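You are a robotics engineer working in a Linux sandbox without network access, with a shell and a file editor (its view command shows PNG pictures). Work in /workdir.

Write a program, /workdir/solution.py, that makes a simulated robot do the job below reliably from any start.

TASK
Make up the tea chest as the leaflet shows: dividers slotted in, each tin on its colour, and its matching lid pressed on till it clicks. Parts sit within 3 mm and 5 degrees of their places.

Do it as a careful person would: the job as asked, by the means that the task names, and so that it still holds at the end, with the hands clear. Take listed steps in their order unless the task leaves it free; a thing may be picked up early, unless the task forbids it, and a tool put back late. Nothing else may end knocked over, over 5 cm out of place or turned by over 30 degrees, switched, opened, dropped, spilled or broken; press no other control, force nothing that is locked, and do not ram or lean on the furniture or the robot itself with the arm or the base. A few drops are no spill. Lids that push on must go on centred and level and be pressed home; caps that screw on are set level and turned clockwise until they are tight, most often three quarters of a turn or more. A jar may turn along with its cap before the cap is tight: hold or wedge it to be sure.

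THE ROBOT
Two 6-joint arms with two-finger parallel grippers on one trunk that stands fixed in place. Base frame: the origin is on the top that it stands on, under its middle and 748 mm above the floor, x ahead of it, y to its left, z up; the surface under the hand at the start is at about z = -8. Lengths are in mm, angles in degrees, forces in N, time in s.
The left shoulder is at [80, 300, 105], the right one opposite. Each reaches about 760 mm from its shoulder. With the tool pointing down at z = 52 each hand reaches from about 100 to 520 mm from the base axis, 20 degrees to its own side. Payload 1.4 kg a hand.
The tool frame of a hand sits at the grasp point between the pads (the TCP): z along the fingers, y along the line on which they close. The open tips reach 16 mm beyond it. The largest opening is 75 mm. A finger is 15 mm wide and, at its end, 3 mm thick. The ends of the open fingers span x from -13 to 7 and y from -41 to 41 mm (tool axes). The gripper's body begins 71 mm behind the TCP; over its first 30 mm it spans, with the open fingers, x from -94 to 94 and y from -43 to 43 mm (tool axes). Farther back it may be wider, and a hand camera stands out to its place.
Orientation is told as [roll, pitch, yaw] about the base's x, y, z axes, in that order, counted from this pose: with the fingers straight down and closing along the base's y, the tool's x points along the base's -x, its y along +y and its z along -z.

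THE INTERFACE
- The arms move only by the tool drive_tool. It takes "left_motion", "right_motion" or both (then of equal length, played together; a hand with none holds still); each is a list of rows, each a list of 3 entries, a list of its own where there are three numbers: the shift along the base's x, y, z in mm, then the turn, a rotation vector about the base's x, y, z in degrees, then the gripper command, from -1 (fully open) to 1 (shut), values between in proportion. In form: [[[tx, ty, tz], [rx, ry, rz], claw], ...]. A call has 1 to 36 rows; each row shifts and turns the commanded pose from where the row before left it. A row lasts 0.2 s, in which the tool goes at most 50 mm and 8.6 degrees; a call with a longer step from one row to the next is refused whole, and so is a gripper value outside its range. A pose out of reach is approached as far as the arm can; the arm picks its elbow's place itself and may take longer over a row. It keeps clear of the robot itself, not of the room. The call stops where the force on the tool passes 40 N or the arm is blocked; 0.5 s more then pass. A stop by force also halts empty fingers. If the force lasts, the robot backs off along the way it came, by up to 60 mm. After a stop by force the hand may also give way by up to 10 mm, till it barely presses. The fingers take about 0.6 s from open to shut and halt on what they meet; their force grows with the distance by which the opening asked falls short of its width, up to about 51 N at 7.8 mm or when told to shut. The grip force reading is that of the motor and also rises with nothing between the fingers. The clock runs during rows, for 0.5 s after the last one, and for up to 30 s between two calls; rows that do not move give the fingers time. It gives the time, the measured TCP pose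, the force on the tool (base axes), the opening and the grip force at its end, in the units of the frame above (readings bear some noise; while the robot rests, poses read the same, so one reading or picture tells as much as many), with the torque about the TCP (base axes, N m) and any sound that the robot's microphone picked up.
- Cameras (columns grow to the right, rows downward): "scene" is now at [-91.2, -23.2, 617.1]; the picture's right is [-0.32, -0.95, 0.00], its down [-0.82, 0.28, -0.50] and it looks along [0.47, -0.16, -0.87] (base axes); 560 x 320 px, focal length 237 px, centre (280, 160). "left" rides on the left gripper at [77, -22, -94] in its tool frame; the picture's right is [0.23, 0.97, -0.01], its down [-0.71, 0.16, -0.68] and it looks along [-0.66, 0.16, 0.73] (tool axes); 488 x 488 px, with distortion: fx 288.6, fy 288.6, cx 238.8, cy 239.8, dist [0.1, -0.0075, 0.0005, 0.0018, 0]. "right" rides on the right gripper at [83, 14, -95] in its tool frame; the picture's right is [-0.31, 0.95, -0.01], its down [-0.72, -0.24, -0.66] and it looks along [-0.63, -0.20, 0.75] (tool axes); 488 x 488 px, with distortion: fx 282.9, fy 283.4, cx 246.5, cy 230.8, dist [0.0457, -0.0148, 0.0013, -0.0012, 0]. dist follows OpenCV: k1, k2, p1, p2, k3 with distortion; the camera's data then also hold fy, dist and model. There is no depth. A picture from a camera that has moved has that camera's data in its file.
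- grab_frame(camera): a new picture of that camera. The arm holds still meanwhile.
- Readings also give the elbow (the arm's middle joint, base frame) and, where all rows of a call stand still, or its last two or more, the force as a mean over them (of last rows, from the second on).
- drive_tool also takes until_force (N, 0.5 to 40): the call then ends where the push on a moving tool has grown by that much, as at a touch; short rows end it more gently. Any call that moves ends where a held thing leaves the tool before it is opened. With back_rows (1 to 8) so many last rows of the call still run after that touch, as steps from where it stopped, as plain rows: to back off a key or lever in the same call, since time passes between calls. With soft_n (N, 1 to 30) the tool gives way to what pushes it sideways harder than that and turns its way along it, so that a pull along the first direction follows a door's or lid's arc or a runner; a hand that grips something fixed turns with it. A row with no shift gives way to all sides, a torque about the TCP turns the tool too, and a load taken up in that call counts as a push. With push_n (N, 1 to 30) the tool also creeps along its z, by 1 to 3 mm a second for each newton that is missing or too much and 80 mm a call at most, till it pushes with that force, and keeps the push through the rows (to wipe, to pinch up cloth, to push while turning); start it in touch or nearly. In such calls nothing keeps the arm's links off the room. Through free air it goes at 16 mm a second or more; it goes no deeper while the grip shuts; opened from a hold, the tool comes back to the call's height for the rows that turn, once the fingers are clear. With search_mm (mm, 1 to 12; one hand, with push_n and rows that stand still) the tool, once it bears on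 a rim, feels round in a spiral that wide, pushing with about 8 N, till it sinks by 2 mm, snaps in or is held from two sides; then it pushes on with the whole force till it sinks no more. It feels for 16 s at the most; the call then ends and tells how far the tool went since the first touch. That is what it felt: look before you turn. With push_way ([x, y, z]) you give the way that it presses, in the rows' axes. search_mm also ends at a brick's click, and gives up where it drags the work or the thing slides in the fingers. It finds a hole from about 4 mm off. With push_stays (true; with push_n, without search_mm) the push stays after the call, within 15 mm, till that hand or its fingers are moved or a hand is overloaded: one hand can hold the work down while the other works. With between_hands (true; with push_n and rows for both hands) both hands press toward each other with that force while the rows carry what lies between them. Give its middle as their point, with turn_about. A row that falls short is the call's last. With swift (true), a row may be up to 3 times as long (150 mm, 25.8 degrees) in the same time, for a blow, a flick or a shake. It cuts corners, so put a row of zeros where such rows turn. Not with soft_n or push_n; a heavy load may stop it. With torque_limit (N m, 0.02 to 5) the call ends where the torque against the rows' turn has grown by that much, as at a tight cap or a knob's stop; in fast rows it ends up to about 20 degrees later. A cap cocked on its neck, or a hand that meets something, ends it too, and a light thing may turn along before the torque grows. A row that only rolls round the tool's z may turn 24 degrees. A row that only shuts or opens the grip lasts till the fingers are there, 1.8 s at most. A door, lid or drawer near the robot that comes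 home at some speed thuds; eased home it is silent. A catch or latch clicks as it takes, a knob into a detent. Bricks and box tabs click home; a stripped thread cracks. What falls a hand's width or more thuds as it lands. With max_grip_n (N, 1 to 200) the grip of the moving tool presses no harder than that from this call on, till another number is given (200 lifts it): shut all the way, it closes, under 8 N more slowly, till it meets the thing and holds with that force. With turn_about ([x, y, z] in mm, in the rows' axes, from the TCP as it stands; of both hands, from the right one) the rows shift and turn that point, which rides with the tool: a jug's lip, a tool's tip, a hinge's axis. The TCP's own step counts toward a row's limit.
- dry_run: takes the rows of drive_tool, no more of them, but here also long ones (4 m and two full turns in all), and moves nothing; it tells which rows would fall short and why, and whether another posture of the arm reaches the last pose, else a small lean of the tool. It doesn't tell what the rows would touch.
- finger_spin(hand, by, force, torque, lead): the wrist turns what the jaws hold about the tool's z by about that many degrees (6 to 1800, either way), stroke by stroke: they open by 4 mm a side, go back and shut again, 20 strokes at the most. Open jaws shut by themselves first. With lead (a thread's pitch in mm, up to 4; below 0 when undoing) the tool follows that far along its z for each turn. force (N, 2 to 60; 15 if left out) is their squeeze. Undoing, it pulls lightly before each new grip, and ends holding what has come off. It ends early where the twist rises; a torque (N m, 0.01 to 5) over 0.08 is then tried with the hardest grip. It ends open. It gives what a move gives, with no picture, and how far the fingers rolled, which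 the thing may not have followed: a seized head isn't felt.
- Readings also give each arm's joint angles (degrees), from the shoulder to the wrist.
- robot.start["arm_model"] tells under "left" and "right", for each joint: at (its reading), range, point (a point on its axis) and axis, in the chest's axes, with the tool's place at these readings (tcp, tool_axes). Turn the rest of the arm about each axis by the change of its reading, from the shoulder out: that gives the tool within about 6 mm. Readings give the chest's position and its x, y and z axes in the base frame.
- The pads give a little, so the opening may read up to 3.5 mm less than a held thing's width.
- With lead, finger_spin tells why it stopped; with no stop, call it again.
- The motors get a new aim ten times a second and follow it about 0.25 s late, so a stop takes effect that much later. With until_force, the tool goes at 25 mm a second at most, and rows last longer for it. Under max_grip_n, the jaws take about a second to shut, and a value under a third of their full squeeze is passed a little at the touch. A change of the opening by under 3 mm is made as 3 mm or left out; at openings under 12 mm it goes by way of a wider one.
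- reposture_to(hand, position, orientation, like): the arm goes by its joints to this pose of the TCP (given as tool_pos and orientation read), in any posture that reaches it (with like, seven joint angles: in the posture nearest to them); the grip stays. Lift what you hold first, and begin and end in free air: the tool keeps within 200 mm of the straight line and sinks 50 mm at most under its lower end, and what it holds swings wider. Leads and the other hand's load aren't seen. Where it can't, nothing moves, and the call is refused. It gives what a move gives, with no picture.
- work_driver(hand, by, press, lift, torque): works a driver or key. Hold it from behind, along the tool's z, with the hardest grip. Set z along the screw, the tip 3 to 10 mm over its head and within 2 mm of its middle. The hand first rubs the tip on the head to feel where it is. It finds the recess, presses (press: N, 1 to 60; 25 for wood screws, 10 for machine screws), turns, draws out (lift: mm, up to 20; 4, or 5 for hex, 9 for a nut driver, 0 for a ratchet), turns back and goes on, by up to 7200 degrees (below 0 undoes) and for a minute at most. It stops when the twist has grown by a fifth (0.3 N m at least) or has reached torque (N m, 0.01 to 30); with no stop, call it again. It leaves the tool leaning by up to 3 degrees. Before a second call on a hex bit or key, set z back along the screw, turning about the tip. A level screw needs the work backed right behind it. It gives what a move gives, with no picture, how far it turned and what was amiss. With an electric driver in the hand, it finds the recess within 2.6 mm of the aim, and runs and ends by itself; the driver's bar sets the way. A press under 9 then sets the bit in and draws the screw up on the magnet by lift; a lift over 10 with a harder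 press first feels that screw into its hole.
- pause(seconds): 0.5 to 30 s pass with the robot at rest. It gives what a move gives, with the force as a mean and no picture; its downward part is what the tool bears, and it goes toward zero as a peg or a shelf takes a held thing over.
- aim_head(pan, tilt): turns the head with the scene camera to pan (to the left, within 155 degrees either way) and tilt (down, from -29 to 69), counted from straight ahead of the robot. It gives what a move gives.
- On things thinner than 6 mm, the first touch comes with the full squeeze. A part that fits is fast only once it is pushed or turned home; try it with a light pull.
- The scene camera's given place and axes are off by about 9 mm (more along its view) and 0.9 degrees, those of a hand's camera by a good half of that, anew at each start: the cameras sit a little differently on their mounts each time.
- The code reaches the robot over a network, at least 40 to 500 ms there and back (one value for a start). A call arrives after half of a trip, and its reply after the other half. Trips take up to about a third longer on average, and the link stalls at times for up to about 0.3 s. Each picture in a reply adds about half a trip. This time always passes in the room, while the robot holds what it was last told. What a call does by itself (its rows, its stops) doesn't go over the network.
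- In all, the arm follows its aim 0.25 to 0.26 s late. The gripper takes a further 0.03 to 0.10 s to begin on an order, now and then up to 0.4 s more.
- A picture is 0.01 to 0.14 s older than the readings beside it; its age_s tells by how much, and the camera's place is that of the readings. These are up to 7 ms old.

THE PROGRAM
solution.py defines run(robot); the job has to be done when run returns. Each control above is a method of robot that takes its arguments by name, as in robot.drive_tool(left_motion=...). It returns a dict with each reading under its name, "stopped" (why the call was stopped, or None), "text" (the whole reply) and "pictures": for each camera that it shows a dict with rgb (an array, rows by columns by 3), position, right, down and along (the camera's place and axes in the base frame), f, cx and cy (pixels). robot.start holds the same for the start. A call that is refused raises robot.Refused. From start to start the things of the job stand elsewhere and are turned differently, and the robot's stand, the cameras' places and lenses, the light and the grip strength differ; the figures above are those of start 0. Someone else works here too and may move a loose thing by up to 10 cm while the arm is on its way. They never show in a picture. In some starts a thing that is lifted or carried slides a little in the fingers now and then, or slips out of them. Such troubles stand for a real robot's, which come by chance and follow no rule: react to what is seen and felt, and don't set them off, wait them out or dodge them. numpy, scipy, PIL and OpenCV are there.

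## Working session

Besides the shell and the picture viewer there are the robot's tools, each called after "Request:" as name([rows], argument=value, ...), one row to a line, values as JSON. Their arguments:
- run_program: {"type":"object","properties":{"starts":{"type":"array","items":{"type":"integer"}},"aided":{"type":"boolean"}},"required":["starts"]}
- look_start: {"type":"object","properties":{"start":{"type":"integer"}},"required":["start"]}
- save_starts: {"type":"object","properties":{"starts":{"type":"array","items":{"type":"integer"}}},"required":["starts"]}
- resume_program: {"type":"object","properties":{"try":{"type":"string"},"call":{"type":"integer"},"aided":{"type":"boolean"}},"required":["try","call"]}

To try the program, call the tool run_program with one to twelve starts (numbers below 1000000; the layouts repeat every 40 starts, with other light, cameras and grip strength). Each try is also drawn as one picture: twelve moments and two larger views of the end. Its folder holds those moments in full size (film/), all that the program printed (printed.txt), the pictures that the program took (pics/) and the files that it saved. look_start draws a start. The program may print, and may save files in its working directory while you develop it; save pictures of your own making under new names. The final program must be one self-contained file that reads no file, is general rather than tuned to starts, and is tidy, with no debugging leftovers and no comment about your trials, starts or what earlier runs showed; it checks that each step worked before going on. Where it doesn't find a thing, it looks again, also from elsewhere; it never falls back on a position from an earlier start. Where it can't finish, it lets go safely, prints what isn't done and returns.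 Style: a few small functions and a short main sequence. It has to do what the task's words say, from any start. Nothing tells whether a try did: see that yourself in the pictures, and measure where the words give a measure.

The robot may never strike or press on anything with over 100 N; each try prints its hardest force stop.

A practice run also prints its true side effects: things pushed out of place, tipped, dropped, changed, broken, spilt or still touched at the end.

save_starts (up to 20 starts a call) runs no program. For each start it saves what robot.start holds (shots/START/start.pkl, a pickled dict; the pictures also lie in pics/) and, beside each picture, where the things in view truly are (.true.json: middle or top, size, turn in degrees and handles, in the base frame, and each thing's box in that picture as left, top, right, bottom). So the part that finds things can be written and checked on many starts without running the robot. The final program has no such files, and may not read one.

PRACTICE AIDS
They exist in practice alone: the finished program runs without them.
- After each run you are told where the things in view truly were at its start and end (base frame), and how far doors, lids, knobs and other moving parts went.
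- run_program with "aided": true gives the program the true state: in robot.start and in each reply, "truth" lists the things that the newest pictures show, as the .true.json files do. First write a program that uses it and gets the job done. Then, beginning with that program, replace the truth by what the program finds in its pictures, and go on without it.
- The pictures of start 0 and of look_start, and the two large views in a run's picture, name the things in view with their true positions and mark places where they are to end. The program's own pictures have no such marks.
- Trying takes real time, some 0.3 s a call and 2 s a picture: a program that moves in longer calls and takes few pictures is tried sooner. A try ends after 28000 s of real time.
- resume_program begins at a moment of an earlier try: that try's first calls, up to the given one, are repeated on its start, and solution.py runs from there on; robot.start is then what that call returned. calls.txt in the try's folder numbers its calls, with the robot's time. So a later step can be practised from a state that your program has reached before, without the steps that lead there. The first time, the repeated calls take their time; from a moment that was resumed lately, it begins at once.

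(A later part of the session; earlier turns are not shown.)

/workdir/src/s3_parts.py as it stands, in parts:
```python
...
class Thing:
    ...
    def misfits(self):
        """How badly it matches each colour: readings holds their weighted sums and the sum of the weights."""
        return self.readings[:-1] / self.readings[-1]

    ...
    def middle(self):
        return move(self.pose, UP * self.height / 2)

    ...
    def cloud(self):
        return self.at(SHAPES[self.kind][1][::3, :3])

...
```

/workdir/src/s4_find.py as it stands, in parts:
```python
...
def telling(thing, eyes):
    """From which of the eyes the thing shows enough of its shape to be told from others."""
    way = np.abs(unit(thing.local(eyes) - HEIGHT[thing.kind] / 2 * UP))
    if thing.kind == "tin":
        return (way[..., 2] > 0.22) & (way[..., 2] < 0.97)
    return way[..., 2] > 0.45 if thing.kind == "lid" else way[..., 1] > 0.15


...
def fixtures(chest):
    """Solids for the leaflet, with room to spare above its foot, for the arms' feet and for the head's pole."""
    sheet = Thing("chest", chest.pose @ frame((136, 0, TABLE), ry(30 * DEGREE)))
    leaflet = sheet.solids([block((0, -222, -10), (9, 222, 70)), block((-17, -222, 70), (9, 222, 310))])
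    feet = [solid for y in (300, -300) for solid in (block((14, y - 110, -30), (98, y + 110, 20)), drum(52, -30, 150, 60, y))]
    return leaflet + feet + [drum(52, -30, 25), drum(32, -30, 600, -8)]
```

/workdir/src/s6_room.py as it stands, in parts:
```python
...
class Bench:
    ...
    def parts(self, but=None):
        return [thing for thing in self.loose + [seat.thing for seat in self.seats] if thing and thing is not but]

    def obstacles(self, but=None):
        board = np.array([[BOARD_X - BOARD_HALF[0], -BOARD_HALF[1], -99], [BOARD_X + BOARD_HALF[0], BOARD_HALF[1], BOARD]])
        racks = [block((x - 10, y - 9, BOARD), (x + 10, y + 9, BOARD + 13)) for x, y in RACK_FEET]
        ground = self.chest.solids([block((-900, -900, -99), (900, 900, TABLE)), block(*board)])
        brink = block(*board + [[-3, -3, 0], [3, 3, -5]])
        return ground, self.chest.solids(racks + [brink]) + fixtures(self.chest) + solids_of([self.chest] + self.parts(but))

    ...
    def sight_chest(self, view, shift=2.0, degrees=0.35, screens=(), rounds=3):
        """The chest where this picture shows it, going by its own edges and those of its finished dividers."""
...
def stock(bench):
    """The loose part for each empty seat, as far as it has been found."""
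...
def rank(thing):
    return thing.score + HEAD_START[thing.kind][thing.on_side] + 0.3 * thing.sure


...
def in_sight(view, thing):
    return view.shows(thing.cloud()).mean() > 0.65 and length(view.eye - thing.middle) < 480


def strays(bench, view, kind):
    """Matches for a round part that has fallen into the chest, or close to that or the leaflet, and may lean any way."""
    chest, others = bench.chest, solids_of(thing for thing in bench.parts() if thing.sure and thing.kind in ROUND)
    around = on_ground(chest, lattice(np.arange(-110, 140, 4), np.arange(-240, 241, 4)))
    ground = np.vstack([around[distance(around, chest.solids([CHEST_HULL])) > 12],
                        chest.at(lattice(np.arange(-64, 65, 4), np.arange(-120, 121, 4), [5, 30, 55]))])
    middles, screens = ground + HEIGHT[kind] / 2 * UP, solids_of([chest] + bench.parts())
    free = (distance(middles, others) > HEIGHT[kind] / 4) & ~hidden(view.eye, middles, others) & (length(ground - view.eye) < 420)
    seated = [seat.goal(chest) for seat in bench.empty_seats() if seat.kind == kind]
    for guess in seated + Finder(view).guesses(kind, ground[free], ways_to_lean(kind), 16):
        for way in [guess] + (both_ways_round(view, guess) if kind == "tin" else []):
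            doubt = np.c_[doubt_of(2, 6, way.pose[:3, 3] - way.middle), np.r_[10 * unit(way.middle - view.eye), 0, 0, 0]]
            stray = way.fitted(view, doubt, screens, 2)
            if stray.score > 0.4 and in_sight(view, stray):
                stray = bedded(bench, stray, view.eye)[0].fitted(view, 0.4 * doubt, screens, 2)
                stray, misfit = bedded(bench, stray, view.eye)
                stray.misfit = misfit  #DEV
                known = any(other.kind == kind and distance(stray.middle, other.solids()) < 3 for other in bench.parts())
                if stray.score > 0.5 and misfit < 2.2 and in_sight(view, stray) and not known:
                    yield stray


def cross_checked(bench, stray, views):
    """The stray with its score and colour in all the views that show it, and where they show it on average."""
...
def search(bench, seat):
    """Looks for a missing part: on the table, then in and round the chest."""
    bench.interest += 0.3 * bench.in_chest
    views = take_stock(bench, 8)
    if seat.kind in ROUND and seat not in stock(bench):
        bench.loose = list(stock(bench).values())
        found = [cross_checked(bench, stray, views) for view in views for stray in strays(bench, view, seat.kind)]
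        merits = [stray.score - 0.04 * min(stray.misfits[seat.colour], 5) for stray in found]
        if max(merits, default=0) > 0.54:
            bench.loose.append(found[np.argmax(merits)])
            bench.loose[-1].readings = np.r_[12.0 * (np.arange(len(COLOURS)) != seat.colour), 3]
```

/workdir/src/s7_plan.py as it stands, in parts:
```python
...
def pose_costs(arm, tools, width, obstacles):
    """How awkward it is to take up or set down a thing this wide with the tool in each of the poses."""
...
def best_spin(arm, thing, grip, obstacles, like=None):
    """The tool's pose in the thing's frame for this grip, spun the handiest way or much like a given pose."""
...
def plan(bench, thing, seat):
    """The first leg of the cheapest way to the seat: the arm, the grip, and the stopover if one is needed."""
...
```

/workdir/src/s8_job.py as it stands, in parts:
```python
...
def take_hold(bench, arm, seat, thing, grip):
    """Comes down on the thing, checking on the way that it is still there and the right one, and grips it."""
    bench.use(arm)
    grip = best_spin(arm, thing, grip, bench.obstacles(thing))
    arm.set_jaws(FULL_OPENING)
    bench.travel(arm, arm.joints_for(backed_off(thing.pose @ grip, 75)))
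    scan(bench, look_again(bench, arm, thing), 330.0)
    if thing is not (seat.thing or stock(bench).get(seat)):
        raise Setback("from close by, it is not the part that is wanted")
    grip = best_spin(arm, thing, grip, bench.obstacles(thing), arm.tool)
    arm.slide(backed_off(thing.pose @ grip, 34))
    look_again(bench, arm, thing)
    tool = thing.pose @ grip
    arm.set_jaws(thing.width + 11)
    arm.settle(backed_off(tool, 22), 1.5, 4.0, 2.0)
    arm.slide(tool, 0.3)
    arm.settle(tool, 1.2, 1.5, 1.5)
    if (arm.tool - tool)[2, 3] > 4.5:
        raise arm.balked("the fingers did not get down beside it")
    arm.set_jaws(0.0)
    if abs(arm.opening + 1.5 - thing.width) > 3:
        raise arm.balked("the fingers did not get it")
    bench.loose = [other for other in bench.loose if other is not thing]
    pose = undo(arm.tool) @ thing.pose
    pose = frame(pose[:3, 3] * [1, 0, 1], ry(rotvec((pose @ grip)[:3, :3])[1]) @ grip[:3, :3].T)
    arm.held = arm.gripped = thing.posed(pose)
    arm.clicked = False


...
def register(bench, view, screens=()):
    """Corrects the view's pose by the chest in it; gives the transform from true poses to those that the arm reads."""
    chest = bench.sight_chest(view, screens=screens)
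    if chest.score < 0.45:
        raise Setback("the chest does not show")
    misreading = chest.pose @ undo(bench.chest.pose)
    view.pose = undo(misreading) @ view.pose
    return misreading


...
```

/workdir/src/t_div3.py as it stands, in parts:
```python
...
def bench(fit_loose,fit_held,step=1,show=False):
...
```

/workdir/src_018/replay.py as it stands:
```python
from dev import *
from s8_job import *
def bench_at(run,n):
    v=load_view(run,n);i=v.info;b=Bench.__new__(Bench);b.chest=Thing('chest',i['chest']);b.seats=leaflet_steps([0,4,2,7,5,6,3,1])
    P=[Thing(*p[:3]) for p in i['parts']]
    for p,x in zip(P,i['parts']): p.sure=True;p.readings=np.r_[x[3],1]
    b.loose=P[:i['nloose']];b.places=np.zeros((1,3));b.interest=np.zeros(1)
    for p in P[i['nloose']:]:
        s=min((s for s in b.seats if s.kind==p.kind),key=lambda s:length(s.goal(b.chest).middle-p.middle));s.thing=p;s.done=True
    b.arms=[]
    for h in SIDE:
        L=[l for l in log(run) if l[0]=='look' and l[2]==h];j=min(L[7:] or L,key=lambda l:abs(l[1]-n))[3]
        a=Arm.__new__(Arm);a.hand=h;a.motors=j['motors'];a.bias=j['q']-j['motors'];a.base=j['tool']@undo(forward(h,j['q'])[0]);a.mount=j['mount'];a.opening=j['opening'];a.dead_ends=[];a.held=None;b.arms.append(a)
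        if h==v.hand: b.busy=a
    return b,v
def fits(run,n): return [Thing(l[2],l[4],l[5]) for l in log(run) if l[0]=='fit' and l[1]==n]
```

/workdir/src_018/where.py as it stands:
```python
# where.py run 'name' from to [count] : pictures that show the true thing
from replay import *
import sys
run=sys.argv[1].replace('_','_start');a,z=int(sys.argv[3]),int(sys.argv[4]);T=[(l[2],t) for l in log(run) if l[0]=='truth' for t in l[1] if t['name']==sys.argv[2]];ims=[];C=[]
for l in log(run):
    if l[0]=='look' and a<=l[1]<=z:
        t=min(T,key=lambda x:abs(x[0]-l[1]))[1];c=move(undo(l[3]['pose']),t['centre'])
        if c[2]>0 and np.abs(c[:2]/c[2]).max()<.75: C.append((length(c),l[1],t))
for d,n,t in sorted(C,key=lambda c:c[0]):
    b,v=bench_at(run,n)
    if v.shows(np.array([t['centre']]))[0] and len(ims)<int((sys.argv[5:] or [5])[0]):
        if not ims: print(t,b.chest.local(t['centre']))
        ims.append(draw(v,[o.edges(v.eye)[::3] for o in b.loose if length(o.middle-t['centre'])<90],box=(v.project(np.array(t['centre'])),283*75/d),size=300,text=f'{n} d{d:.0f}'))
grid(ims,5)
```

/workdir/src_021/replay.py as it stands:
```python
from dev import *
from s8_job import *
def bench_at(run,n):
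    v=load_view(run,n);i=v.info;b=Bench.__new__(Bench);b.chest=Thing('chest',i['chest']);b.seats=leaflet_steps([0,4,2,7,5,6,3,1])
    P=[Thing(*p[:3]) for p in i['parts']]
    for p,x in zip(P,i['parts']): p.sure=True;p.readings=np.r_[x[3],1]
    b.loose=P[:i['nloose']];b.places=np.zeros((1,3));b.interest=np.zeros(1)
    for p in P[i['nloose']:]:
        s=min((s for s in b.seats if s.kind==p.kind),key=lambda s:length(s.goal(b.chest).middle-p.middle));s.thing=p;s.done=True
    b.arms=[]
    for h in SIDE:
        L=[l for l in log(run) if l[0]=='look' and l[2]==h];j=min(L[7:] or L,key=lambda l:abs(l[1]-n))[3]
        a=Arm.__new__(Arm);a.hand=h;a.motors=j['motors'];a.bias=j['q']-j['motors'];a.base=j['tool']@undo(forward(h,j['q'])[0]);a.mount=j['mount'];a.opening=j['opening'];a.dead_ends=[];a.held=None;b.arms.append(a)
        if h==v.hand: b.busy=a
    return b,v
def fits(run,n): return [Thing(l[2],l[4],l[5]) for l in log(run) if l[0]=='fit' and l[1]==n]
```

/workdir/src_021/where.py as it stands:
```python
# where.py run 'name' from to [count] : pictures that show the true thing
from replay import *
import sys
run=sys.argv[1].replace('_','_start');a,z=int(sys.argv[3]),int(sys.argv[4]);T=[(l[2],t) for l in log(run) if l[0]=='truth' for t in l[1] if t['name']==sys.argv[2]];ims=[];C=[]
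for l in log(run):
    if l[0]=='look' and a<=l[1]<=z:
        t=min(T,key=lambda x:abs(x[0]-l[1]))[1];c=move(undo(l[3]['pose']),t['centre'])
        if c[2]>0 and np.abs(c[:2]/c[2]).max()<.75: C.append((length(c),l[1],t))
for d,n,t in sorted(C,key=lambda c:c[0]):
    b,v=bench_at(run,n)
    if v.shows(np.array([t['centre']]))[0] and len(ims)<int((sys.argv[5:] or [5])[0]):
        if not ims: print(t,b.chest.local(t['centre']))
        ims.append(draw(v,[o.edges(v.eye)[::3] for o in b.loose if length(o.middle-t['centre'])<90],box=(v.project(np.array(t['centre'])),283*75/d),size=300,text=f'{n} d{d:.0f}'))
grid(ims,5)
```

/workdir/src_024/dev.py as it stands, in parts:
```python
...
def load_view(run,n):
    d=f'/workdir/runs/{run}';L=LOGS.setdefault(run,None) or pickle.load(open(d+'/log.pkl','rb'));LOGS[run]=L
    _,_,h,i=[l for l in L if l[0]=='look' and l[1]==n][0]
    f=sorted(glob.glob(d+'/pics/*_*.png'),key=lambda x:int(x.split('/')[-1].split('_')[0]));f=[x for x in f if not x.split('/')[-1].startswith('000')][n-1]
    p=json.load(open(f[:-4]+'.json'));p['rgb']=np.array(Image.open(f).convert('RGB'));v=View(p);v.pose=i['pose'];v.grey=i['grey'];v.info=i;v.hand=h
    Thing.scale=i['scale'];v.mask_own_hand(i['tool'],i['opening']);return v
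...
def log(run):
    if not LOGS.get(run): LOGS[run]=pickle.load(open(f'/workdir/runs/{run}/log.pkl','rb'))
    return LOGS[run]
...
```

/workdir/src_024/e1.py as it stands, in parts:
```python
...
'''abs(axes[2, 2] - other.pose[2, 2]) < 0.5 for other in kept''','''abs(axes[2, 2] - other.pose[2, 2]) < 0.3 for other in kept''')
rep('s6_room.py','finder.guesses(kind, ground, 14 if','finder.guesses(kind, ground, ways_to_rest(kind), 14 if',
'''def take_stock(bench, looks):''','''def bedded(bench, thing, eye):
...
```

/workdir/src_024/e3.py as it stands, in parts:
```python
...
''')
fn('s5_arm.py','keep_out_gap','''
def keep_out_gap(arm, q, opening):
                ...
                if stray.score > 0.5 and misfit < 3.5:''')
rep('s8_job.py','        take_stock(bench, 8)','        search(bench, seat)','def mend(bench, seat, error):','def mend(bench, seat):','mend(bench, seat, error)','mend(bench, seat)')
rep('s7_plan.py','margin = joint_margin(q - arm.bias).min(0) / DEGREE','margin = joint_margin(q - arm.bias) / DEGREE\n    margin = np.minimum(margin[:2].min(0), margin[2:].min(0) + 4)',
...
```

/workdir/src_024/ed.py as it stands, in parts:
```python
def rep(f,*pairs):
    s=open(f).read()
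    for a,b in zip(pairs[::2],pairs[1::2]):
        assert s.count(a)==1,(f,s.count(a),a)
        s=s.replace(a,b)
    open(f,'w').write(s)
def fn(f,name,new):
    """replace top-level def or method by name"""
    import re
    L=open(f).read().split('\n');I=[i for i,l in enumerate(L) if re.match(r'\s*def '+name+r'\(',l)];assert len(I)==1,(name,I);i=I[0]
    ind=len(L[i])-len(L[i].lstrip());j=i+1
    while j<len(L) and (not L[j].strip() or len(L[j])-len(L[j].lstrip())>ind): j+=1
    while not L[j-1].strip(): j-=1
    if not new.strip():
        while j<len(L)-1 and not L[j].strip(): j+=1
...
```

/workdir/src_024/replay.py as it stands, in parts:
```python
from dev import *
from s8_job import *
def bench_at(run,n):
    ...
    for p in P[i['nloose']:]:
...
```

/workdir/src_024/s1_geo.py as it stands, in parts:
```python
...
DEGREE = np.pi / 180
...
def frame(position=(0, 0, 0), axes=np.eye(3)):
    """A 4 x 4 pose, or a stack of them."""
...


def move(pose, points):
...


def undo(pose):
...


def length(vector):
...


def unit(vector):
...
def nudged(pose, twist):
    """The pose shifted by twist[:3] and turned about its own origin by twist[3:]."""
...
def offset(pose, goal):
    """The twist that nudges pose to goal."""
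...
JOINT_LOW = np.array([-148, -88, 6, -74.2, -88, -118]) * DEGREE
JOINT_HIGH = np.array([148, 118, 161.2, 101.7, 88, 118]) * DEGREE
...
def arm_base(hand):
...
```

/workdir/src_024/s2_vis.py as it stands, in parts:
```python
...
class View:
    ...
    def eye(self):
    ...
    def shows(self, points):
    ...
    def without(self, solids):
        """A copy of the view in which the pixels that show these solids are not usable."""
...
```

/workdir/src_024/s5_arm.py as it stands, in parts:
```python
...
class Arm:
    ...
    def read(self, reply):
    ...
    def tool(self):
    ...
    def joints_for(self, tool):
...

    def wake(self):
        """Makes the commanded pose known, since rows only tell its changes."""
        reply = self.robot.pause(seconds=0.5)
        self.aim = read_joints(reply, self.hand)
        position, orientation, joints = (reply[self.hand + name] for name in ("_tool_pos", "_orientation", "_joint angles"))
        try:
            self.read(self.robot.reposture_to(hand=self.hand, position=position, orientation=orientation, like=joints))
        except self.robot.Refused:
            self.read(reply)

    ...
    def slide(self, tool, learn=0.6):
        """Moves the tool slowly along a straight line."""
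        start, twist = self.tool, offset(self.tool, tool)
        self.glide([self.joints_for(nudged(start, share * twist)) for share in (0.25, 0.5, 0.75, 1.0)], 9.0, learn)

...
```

```bash
cd /workdir/src; sed -n 1,12p s1_geo.py; sed -n 132,220p s1_geo.py
```

```text
"""Makes up the tea chest: slots the dividers in, sets each tin on its colour and presses its lid on.

The head camera finds the parts. The hand cameras fit edge models of the chest and of the parts to their pictures,
which calibrates the arms and guides every grasp and every insertion. Lengths are in mm, angles in radians."""
import copy
import itertools

import cv2
import numpy as np
from scipy.optimize import least_squares, linear_sum_assignment
from scipy.spatial.transform import Rotation


# ---------------------------------------------------------------- the robot's build

SIDE = {"left": 1.0, "right": -1.0}
UPPER_ARM, FOREARM, WRIST = 264.0, 252.24, 74.0
CRANK = np.array([44.0, 0.0, 166.3])
JOINT_LOW = np.array([-148, -88, 6, -74.2, -88, -118]) * DEGREE
JOINT_HIGH = np.array([148, 118, 161.2, 101.7, 88, 118]) * DEGREE
FULL_OPENING, PARKING_SWING = 75.0, 60 * DEGREE
# A finger from tip to root in the tool frame: z, x of its back edge, thickness. Its front is at FINGER_FRONT.
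FINGER = np.array([[16, -4.9, 3.0], [-10.4, -29.8, 7.5], [-35, -50.7, 17.5], [-50, -65, 23.7], [-66, -95, 25]])
FINGER_FRONT = 6.3


def arm_base(hand):
    return np.array([60.0, 300.0 * SIDE[hand], 105.0])


def forward(hand, q):
    """Tool pose, joint places and joint axes for the joints (swing, shoulder, elbow, pitch, tilt, roll)."""
    swing = rz(q[..., 0])
    places = [arm_base(hand) + reach * swing[..., 0] for reach in (0.0, 20.0)]
    for joint, link_length in enumerate((UPPER_ARM, FOREARM, WRIST)):
        link = swing @ ry(q[..., 1:joint + 2].sum(-1))
        places.append(places[-1] + link[..., 2] * link_length)
    tool = link @ rx(q[..., 4]) @ rz(q[..., 5])
    axes = [swing[..., 2]] + [swing[..., 1]] * 3 + [link[..., 0], tool[..., 2]]
    return frame(places[-1] + tool @ CRANK, tool), np.stack(places + places[-1:], -2), np.stack(axes, -2)


def inverse(hand, tool):
    """The joints for a tool pose, elbow up; beyond reach the elbow comes out straight."""
    wrist = tool[..., :3, 3] - tool[..., :3, :3] @ CRANK - arm_base(hand)
    swing = np.arctan2(wrist[..., 1], wrist[..., 0])
    axes = rz(-swing) @ tool[..., :3, :3]
    pitch = np.arctan2(axes[..., 0, 2], axes[..., 2, 2]) % (2 * np.pi)
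    out, up = length(wrist[..., :2]) - 20 - WRIST * np.sin(pitch), wrist[..., 2] - WRIST * np.cos(pitch)
    elbow = np.arccos(np.clip((out ** 2 + up ** 2 - UPPER_ARM ** 2 - FOREARM ** 2) / (2 * UPPER_ARM * FOREARM), -1, 1))
    shoulder = np.arctan2(out, up) - np.arctan2(FOREARM * np.sin(elbow), UPPER_ARM + FOREARM * np.cos(elbow))
    tilt, roll = -np.arcsin(np.clip(axes[..., 1, 2], -1, 1)), np.arctan2(axes[..., 1, 0], axes[..., 1, 1])
    return np.stack([swing, shoulder, elbow, pitch - shoulder - elbow, tilt, roll], -1)


def jacobian(hand, q, point):
    """The twist of a point that rides on the tool, per turn of each joint."""
    _, places, axes = forward(hand, q)
    return np.hstack([np.cross(axes, point - places), axes]).T


def read_pose(reply, hand):
    axes = Rotation.from_euler("xyz", reply[hand + "_orientation"], degrees=True).as_matrix()
    return frame(reply[hand + "_tool_pos"], axes @ DOWN)


def read_joints(reply, hand):
    """The motor angles, sharpened by the tool position, which is given in finer steps."""
    angle, side = reply[hand + "_joint angles"], SIDE[hand]
    q = DEGREE * np.array([-side * angle[0], angle[1], angle[3] - 13.76, angle[4] + 13.76,
                           side * (90 - angle[5]), -side * angle[6]])
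    point = forward(hand, q)[0][:3, 3]
    lever = jacobian(hand, q, point)[:3]
    return q + lever.T @ np.linalg.solve(lever @ lever.T + 170.0 ** 2 * np.eye(3), reply[hand + "_tool_pos"] - point)


def finger_balls(opening):
    """Balls (x, y, z, radius) in the tool frame that stand for the fingers."""
    balls = []
    for z, count in ((14.4, 3), (8, 3), (0, 4), (-10, 4), (-22, 4), (-35, 4), (-50, 4)):
        back, thickness = (np.interp(-z, -FINGER[:, 0], FINGER[:, column]) for column in (1, 2))
        balls += [(x, side * (opening + thickness) / 2, z, thickness / 2) for side in (1, -1)
                  for x in np.linspace(back + thickness / 2, FINGER_FRONT - thickness / 2, count)]
    return np.array(balls)


def hand_balls(opening, camera):
    """Balls for the rest of the hand: finger carriages, body, camera and its bracket."""
    balls = [(x, side * (opening / 2 + 14), -71, 10) for x in (-3, -30, -56, -80) for side in (1, -1)]
    balls += [(x, y, -86, 16) for x in (-14, -44, -76) for y in (-34, 0, 34)]
    balls += [(-44, 0, z, 33) for z in (-110, -140, -170)]
    return np.array(balls + [(*camera, 20), (45, camera[1] / 2, -106, 12), (10, 0, -112, 12)])


def link_balls(hand, q):
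    """Balls for the arm's links in the base frame, as centres and radii."""
    _, places, axes = forward(hand, q)
    centres = [places[..., joint, :] + share * (places[..., joint + 1, :] - places[..., joint, :])
               for joint in (1, 2) for share in np.linspace(0, 1, 7)]
    centres += [places[..., 4, :] - reach * axes[..., 4, :] for reach in (0, 45)]
    return np.stack(centres, -2), np.array([45, 36, 33, 33, 36, 48, 55, 75, 70, 60, 50, 42, 42, 45, 42, 40])
```

```bash
cd /workdir/src; export OMP_NUM_THREADS=1; python where.py 024_38 'red tea tin' 1 300 5; python - <<'E'
from replay import *
r='024_start38';b,v=bench_at(r,72)
t=[t for t in b.loose if length(t.middle[:2]-[144,337])<20];print(t[0].pose,t[0].score)
try:
    a,g,s=plan(b,t[0],b.seats[4]);g=best_spin(a,t[0],g,b.obstacles(t[0]));T=t[0].pose@g;print(a.hand,T,a.joints_for(T)/DEGREE,pose_costs(a,T[None],t[0].width,b.obstacles(t[0])),s and s.middle)
except Setback as e: print(e)
for l in log(r):
    if l[0]=='look' and l[1]<110:
        c=move(undo(l[3]['pose']),t[0].middle)
        if c[2]>0 and np.abs(c[:2]/c[2]).max()<.8:
            v=load_view(r,l[1]);w=v.without(fixtures(b.chest));print(l[1],v.eye.round(),round(v.shows(t[0].cloud()).mean(),2),round(w.shows(t[0].cloud()).mean(),2),telling(t[0],v.eye),end=' | ')
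E
```

```text
{'name': 'red tea tin', 'centre': [144.0, 337.0, 12.0], 'size': [43.0, 43.0, 58.0], 'yaw': 94.0, 'tilt': 90, 'foot_top_z': [-13.0, 37.0]} [-248.39  188.6     2.68]
[[ -0.05  -0.07  -1.   170.42]
 [  1.     0.03  -0.06 339.96]
 [  0.03  -1.     0.07  11.55]
 [  0.     0.     0.     1.  ]] 0.736728809493826
left [[ -0.95  -0.08  -0.29 143.19]
 [  0.07   0.88  -0.47 342.64]
 [  0.29  -0.47  -0.83  21.27]
 [  0.     0.     0.     1.  ]] [ 35.46   5.62 123.6   83.11  12.01  38.26] [3.48] [ 40.78 599.83  14.27]
3 [442. 203. 270.] 0.0 0.0 True | 9 [452. -40. 228.] 1.0 0.3 True | 10 [264.  58. 249.] 0.0 0.0 True | 11 [440. -22. 218.] 0.0 0.0 True | 17 [200. 130. 259.] 0.3 0.3 False | 23 [233. 419. 265.] 0.69 0.42 True | 25 [268. 345. 295.] 1.0 0.39 True | 26 [304. 452. 279.] 1.0 0.33 True | 29 [182. 501. 320.] 1.0 0.61 False | 37 [172. -42. 293.] 0.77 0.77 False | 43 [112. 550. 340.] 0.25 0.25 False | 65 [253. 230. 205.] 1.0 0.39 True | 66 [256. 232. 161.] 0.92 0.27 True | 67 [256. 233. 180.] 1.0 0.36 True | 72 [301. 260. 257.] 1.0 0.38 True | 74 [403. 282. 342.] 0.42 0.16 True | 77 [306. 263. 337.] 0.0 0.0 True | 81 [209. 124. 294.] 0.7 0.47 False | 83 [248. 523. 322.] 0.44 0.39 True | 85 [106. 135. 333.] 1.0 0.77 False | 93 [  4. 130. 287.] 0.75 0.09 True | 96 [352. -18. 301.] 0.0 0.0 True | 
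```

View /workdir/pics/m.png

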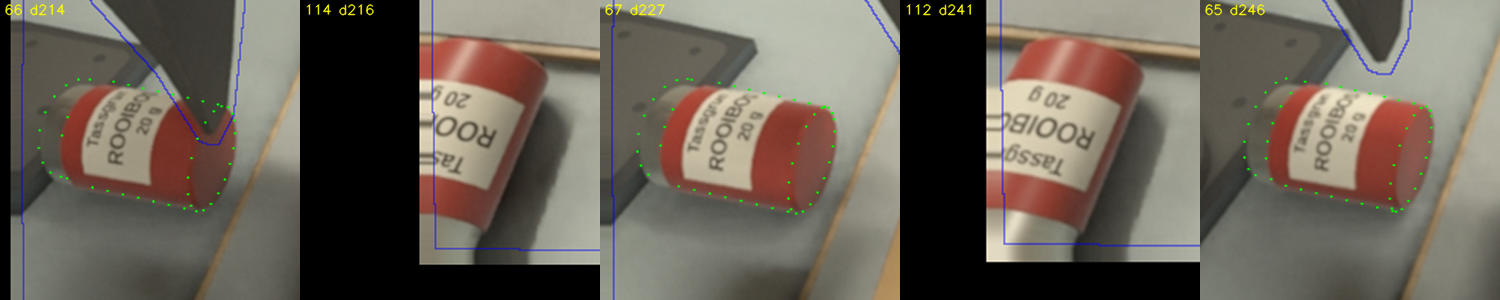

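```bash
cd /workdir/src; export OMP_NUM_THREADS=1; grep -n "joints_for" s[5-8]*.py | cut -c1-170; python - <<'E'
from ed import *
rep('s5_arm.py','''    def wake(self):''','''    def joints_near(self, tool):
        """The joints for the pose, which is drawn in towards the arm's foot if the arm can't stretch so far."""
        inward = unit((arm_base(self.hand) - tool[:3, 3]) * [1, 1, 0])
        motors = self.joints_for(frame(np.outer(np.arange(80), inward)) @ tool) - self.bias
        return motors[np.argmax(np.minimum(motors[:, 2] - JOINT_LOW[2], JOINT_HIGH[3] - motors[:, 3]) > 2.5 * DEGREE)] + self.bias

    def wake(self):''','''[self.joints_for(nudged(start, share * twist))''','''[self.joints_near(nudged(start, share * twist))''')
rep('s6_room.py','''        bench.loose = list(stock(bench).values())
        found = [cross_checked(bench, stray, views) for view in views for stray in strays(bench, view, seat.kind)]
''','''        glimpses = [thing for thing in bench.loose if thing.kind == seat.kind and not thing.sure]
        bench.loose = list(stock(bench).values())
        found = [cross_checked(bench, stray, views) for view in views for stray in [*glimpses, *strays(bench, view, seat.kind)]
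                 if in_sight(view, stray)]
''',"misfit < 2.2 and in_sight(view, stray) and not known","misfit < 2.2 and not known")
s=open('s8_job.py').read().replace('arm.joints_for(','arm.joints_near(');open('s8_job.py','w').write(s)
rep('s8_job.py','''    chest = bench.sight_chest(view, screens=screens)
''','''    chest = bench.sight_chest(view, screens=screens)
    if chest.score < 0.55:
        chest = max(chest, bench.sight_chest(view, 5.0, 1.2, screens, 8), key=lambda found: found.score)
''')
E
cat t_search.py; python - <<'E'
from replay import *
r='024_start25'
for n in (193,194,195,196,221,230):
    b,v=bench_at(r,n)
    try: m=register(b,v);print(n,offset(b.chest.pose,m@b.chest.pose)/[1,1,1,DEGREE,DEGREE,DEGREE])
    except Setback as e: print(n,e)
E
```

```text
s5_arm.py:53:    def joints_for(self, tool):
s5_arm.py:112:        self.glide([self.joints_for(nudged(start, share * twist)) for share in (0.25, 0.5, 0.75, 1.0)], 9.0, learn)
s5_arm.py:116:        q = self.joints_for(tool)
s6_room.py:71:            return np.clip(arm.joints_for(lifted), JOINT_LOW + 5 * DEGREE, JOINT_HIGH - 5 * DEGREE)
s6_room.py:82:        self.travel(arm, arm.joints_for(frame(arm_base(arm.hand) + swing @ [210, 0, 45], swing @ DOWN)))
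s7_plan.py:39:    q = arm.joints_for(np.array([tools, raised(tools, 22), raised(tools, 60), backed_off(tools, 50)]))
s8_job.py:23:    bench.travel(arm, arm.joints_for(backed_off(thing.pose @ grip, 75)))
s8_job.py:71:    bench.travel(arm, arm.joints_for(raised(tool, 45)))
s8_job.py:89:    bench.travel(arm, arm.joints_for(raised(tool, 35)))
s8_job.py:238:    bench.travel(arm, arm.joints_for(raised(goal.pose @ grip, ENTRY[seat.kind] + 28)))
s8_job.py:288:        bench.travel(arm, arm.joints_for(tool))
import sys;sys.path.insert(0,'/workdir');import solution
sys.modules['s8_job']=sys.modules['s3_parts']=solution
from replay import *
from multiprocessing import Pool
def one(a):
    s,n,name=a;run=f'020_start{s}';V=[bench_at(run,k)[1] for k in range(n-7,n+1)];b,_=bench_at(run,n);O=[];solution.say=lambda *a:O.append(' '.join(map(str,a)))
    T=[t for l in log(run) if l[0]=='truth' for t in l[1] if t['name']==name+' tea tin'][-1];seat=[x for x in b.seats if x.name==name+' tin'][0]
    solution.take_stock=lambda b,n:V;b.in_chest=np.zeros(1);search(b,seat);t=stock(b).get(seat)
    try: t and plan(b,t,seat)
    except Setback: pass
    return f"{s} true {b.chest.local(T['centre']).round()} t{T['tilt']} "+'\n    '.join(O)
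if __name__=='__main__':
    with Pool(2) as p: print(*p.map(one,[(24,63,'red'),(27,63,'red')],1),sep='\n')
193 [-0.04  9.36  3.95 -0.03 -0.39  1.3 ]
194 [ 1.    8.57  4.36  0.21 -0.55  1.1 ]
195 [-0.26  8.98  3.5  -0.13 -0.17  1.19]
196 [ 0.35  9.71  5.   -0.06 -0.34  1.23]
221 [ 0.62  9.43  3.64  0.05 -0.46  1.24]
230 [ 0.21  9.24  4.73  0.21 -0.34  1.02]
```

```bash
cd /workdir/src; export OMP_NUM_THREADS=1; ../build.sh s[1-9]_*.py dbg.py; sed -i "s/s,n,name=a;run=f'020_start{s}'/s,n,name=a;run=s.replace('_','_start')/; s/\[(24,63,'red'),(27,63,'red')\]/[('024_38',79,'red'),('024_38',87,'red')]/; s/b,_=bench_at(run,n);O=\[\]/b,_=bench_at(run,n);[setattr(t,'sure',False) for t in b.loose if t.on_side];O=[]/" t_search.py; time python t_search.py; python t_mock.py | tr '\n' ';'
```

```text
2031 ../solution.py
024_38 true [-248.  189.    3.] t90 STRAYS red tin | [ 23. -26.  31.] ln119 s0.58 n1 c5.7 | [-250.  190.    4.] ln87 s0.54 n1 c0.9 | [-28. -73.  56.] ln90 s0.52 n1 c4.7
024_38 true [-248.  189.    3.] t90 STRAYS red tin | [-239.  190.    1.] ln87 s0.52 n1 c0.8 | [ 18. -89.  52.] ln87 s0.42 n1 c3.7 | [-47.  27.  60.] ln87 s0.41 n1 c5.2
lid put_in it does not sit well in the fingers;lid start_in ok;lid centre ok;lid leave ok;lid inspect it is not in its seat;short put_in ok;short start_in ok;short centre ok;short leave ok;short inspect ok;tin put_in it does not sit well in the fingers;tin start_in it does not sit well in the fingers;tin centre ok;tin leave ok;tin inspect it is not in its seat;
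real	1m8.844s
user	1m55.471s
sys	0m1.534s
```

```bash
cd /workdir/src; export OMP_NUM_THREADS=1; python - <<'E'
from ed import *
rep('s6_room.py',"if thing.kind == seat.kind and not thing.sure]","if thing.kind == seat.kind and not thing.sure and rank(thing) > 0.72]",
"merits = [stray.score - 0.04 * min(stray.misfits[seat.colour], 5) for","merits = [stray.score + 0.1 * (stray in glimpses) - 0.04 * min(stray.misfits[seat.colour], 5) for")
rep('s1_geo.py','''The head camera finds the parts. The hand cameras fit edge models of the chest and of the parts to their pictures,
which calibrates the arms and guides every grasp and every insertion. Lengths are in mm, angles in radians."""''','''The head camera finds the chest. The hand cameras fit edge models of the chest and of the parts to their pictures, which
calibrates the arms, finds the parts and guides every grip and every insertion. Lengths are in mm, angles in radians."""''')
E
../build.sh s[1-9]_*.py dbg.py; python t_search.py
```

```text
2031 ../solution.py
024_38 true [-248.  189.    3.] t90 STRAYS red tin | [ 23. -26.  31.] ln119 s0.58 n1 c5.7 | [-250.  190.    4.] ln87 s0.54 n1 c0.0 | [-28. -73.  56.] ln90 s0.52 n1 c4.7
    PLAN red tin red tin [142. 338.  13.] ln87 s0.54 left tilt -105 x 0 via red tin [ 41. 600.  14.] ln90 s0.54 1.7s
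024_38 true [-248.  189.    3.] t90 STRAYS red tin | [-239.  190.    1.] ln87 s0.52 n1 c0.0 | [ 18. -89.  52.] ln87 s0.42 n1 c3.7 | [-47.  27.  60.] ln87 s0.41 n1 c5.2
    PLAN red tin red tin [153. 339.  10.] ln87 s0.52 left tilt 58 x 0 via red tin [114. -60.  22.] ln0 s0.52 1.7s
```

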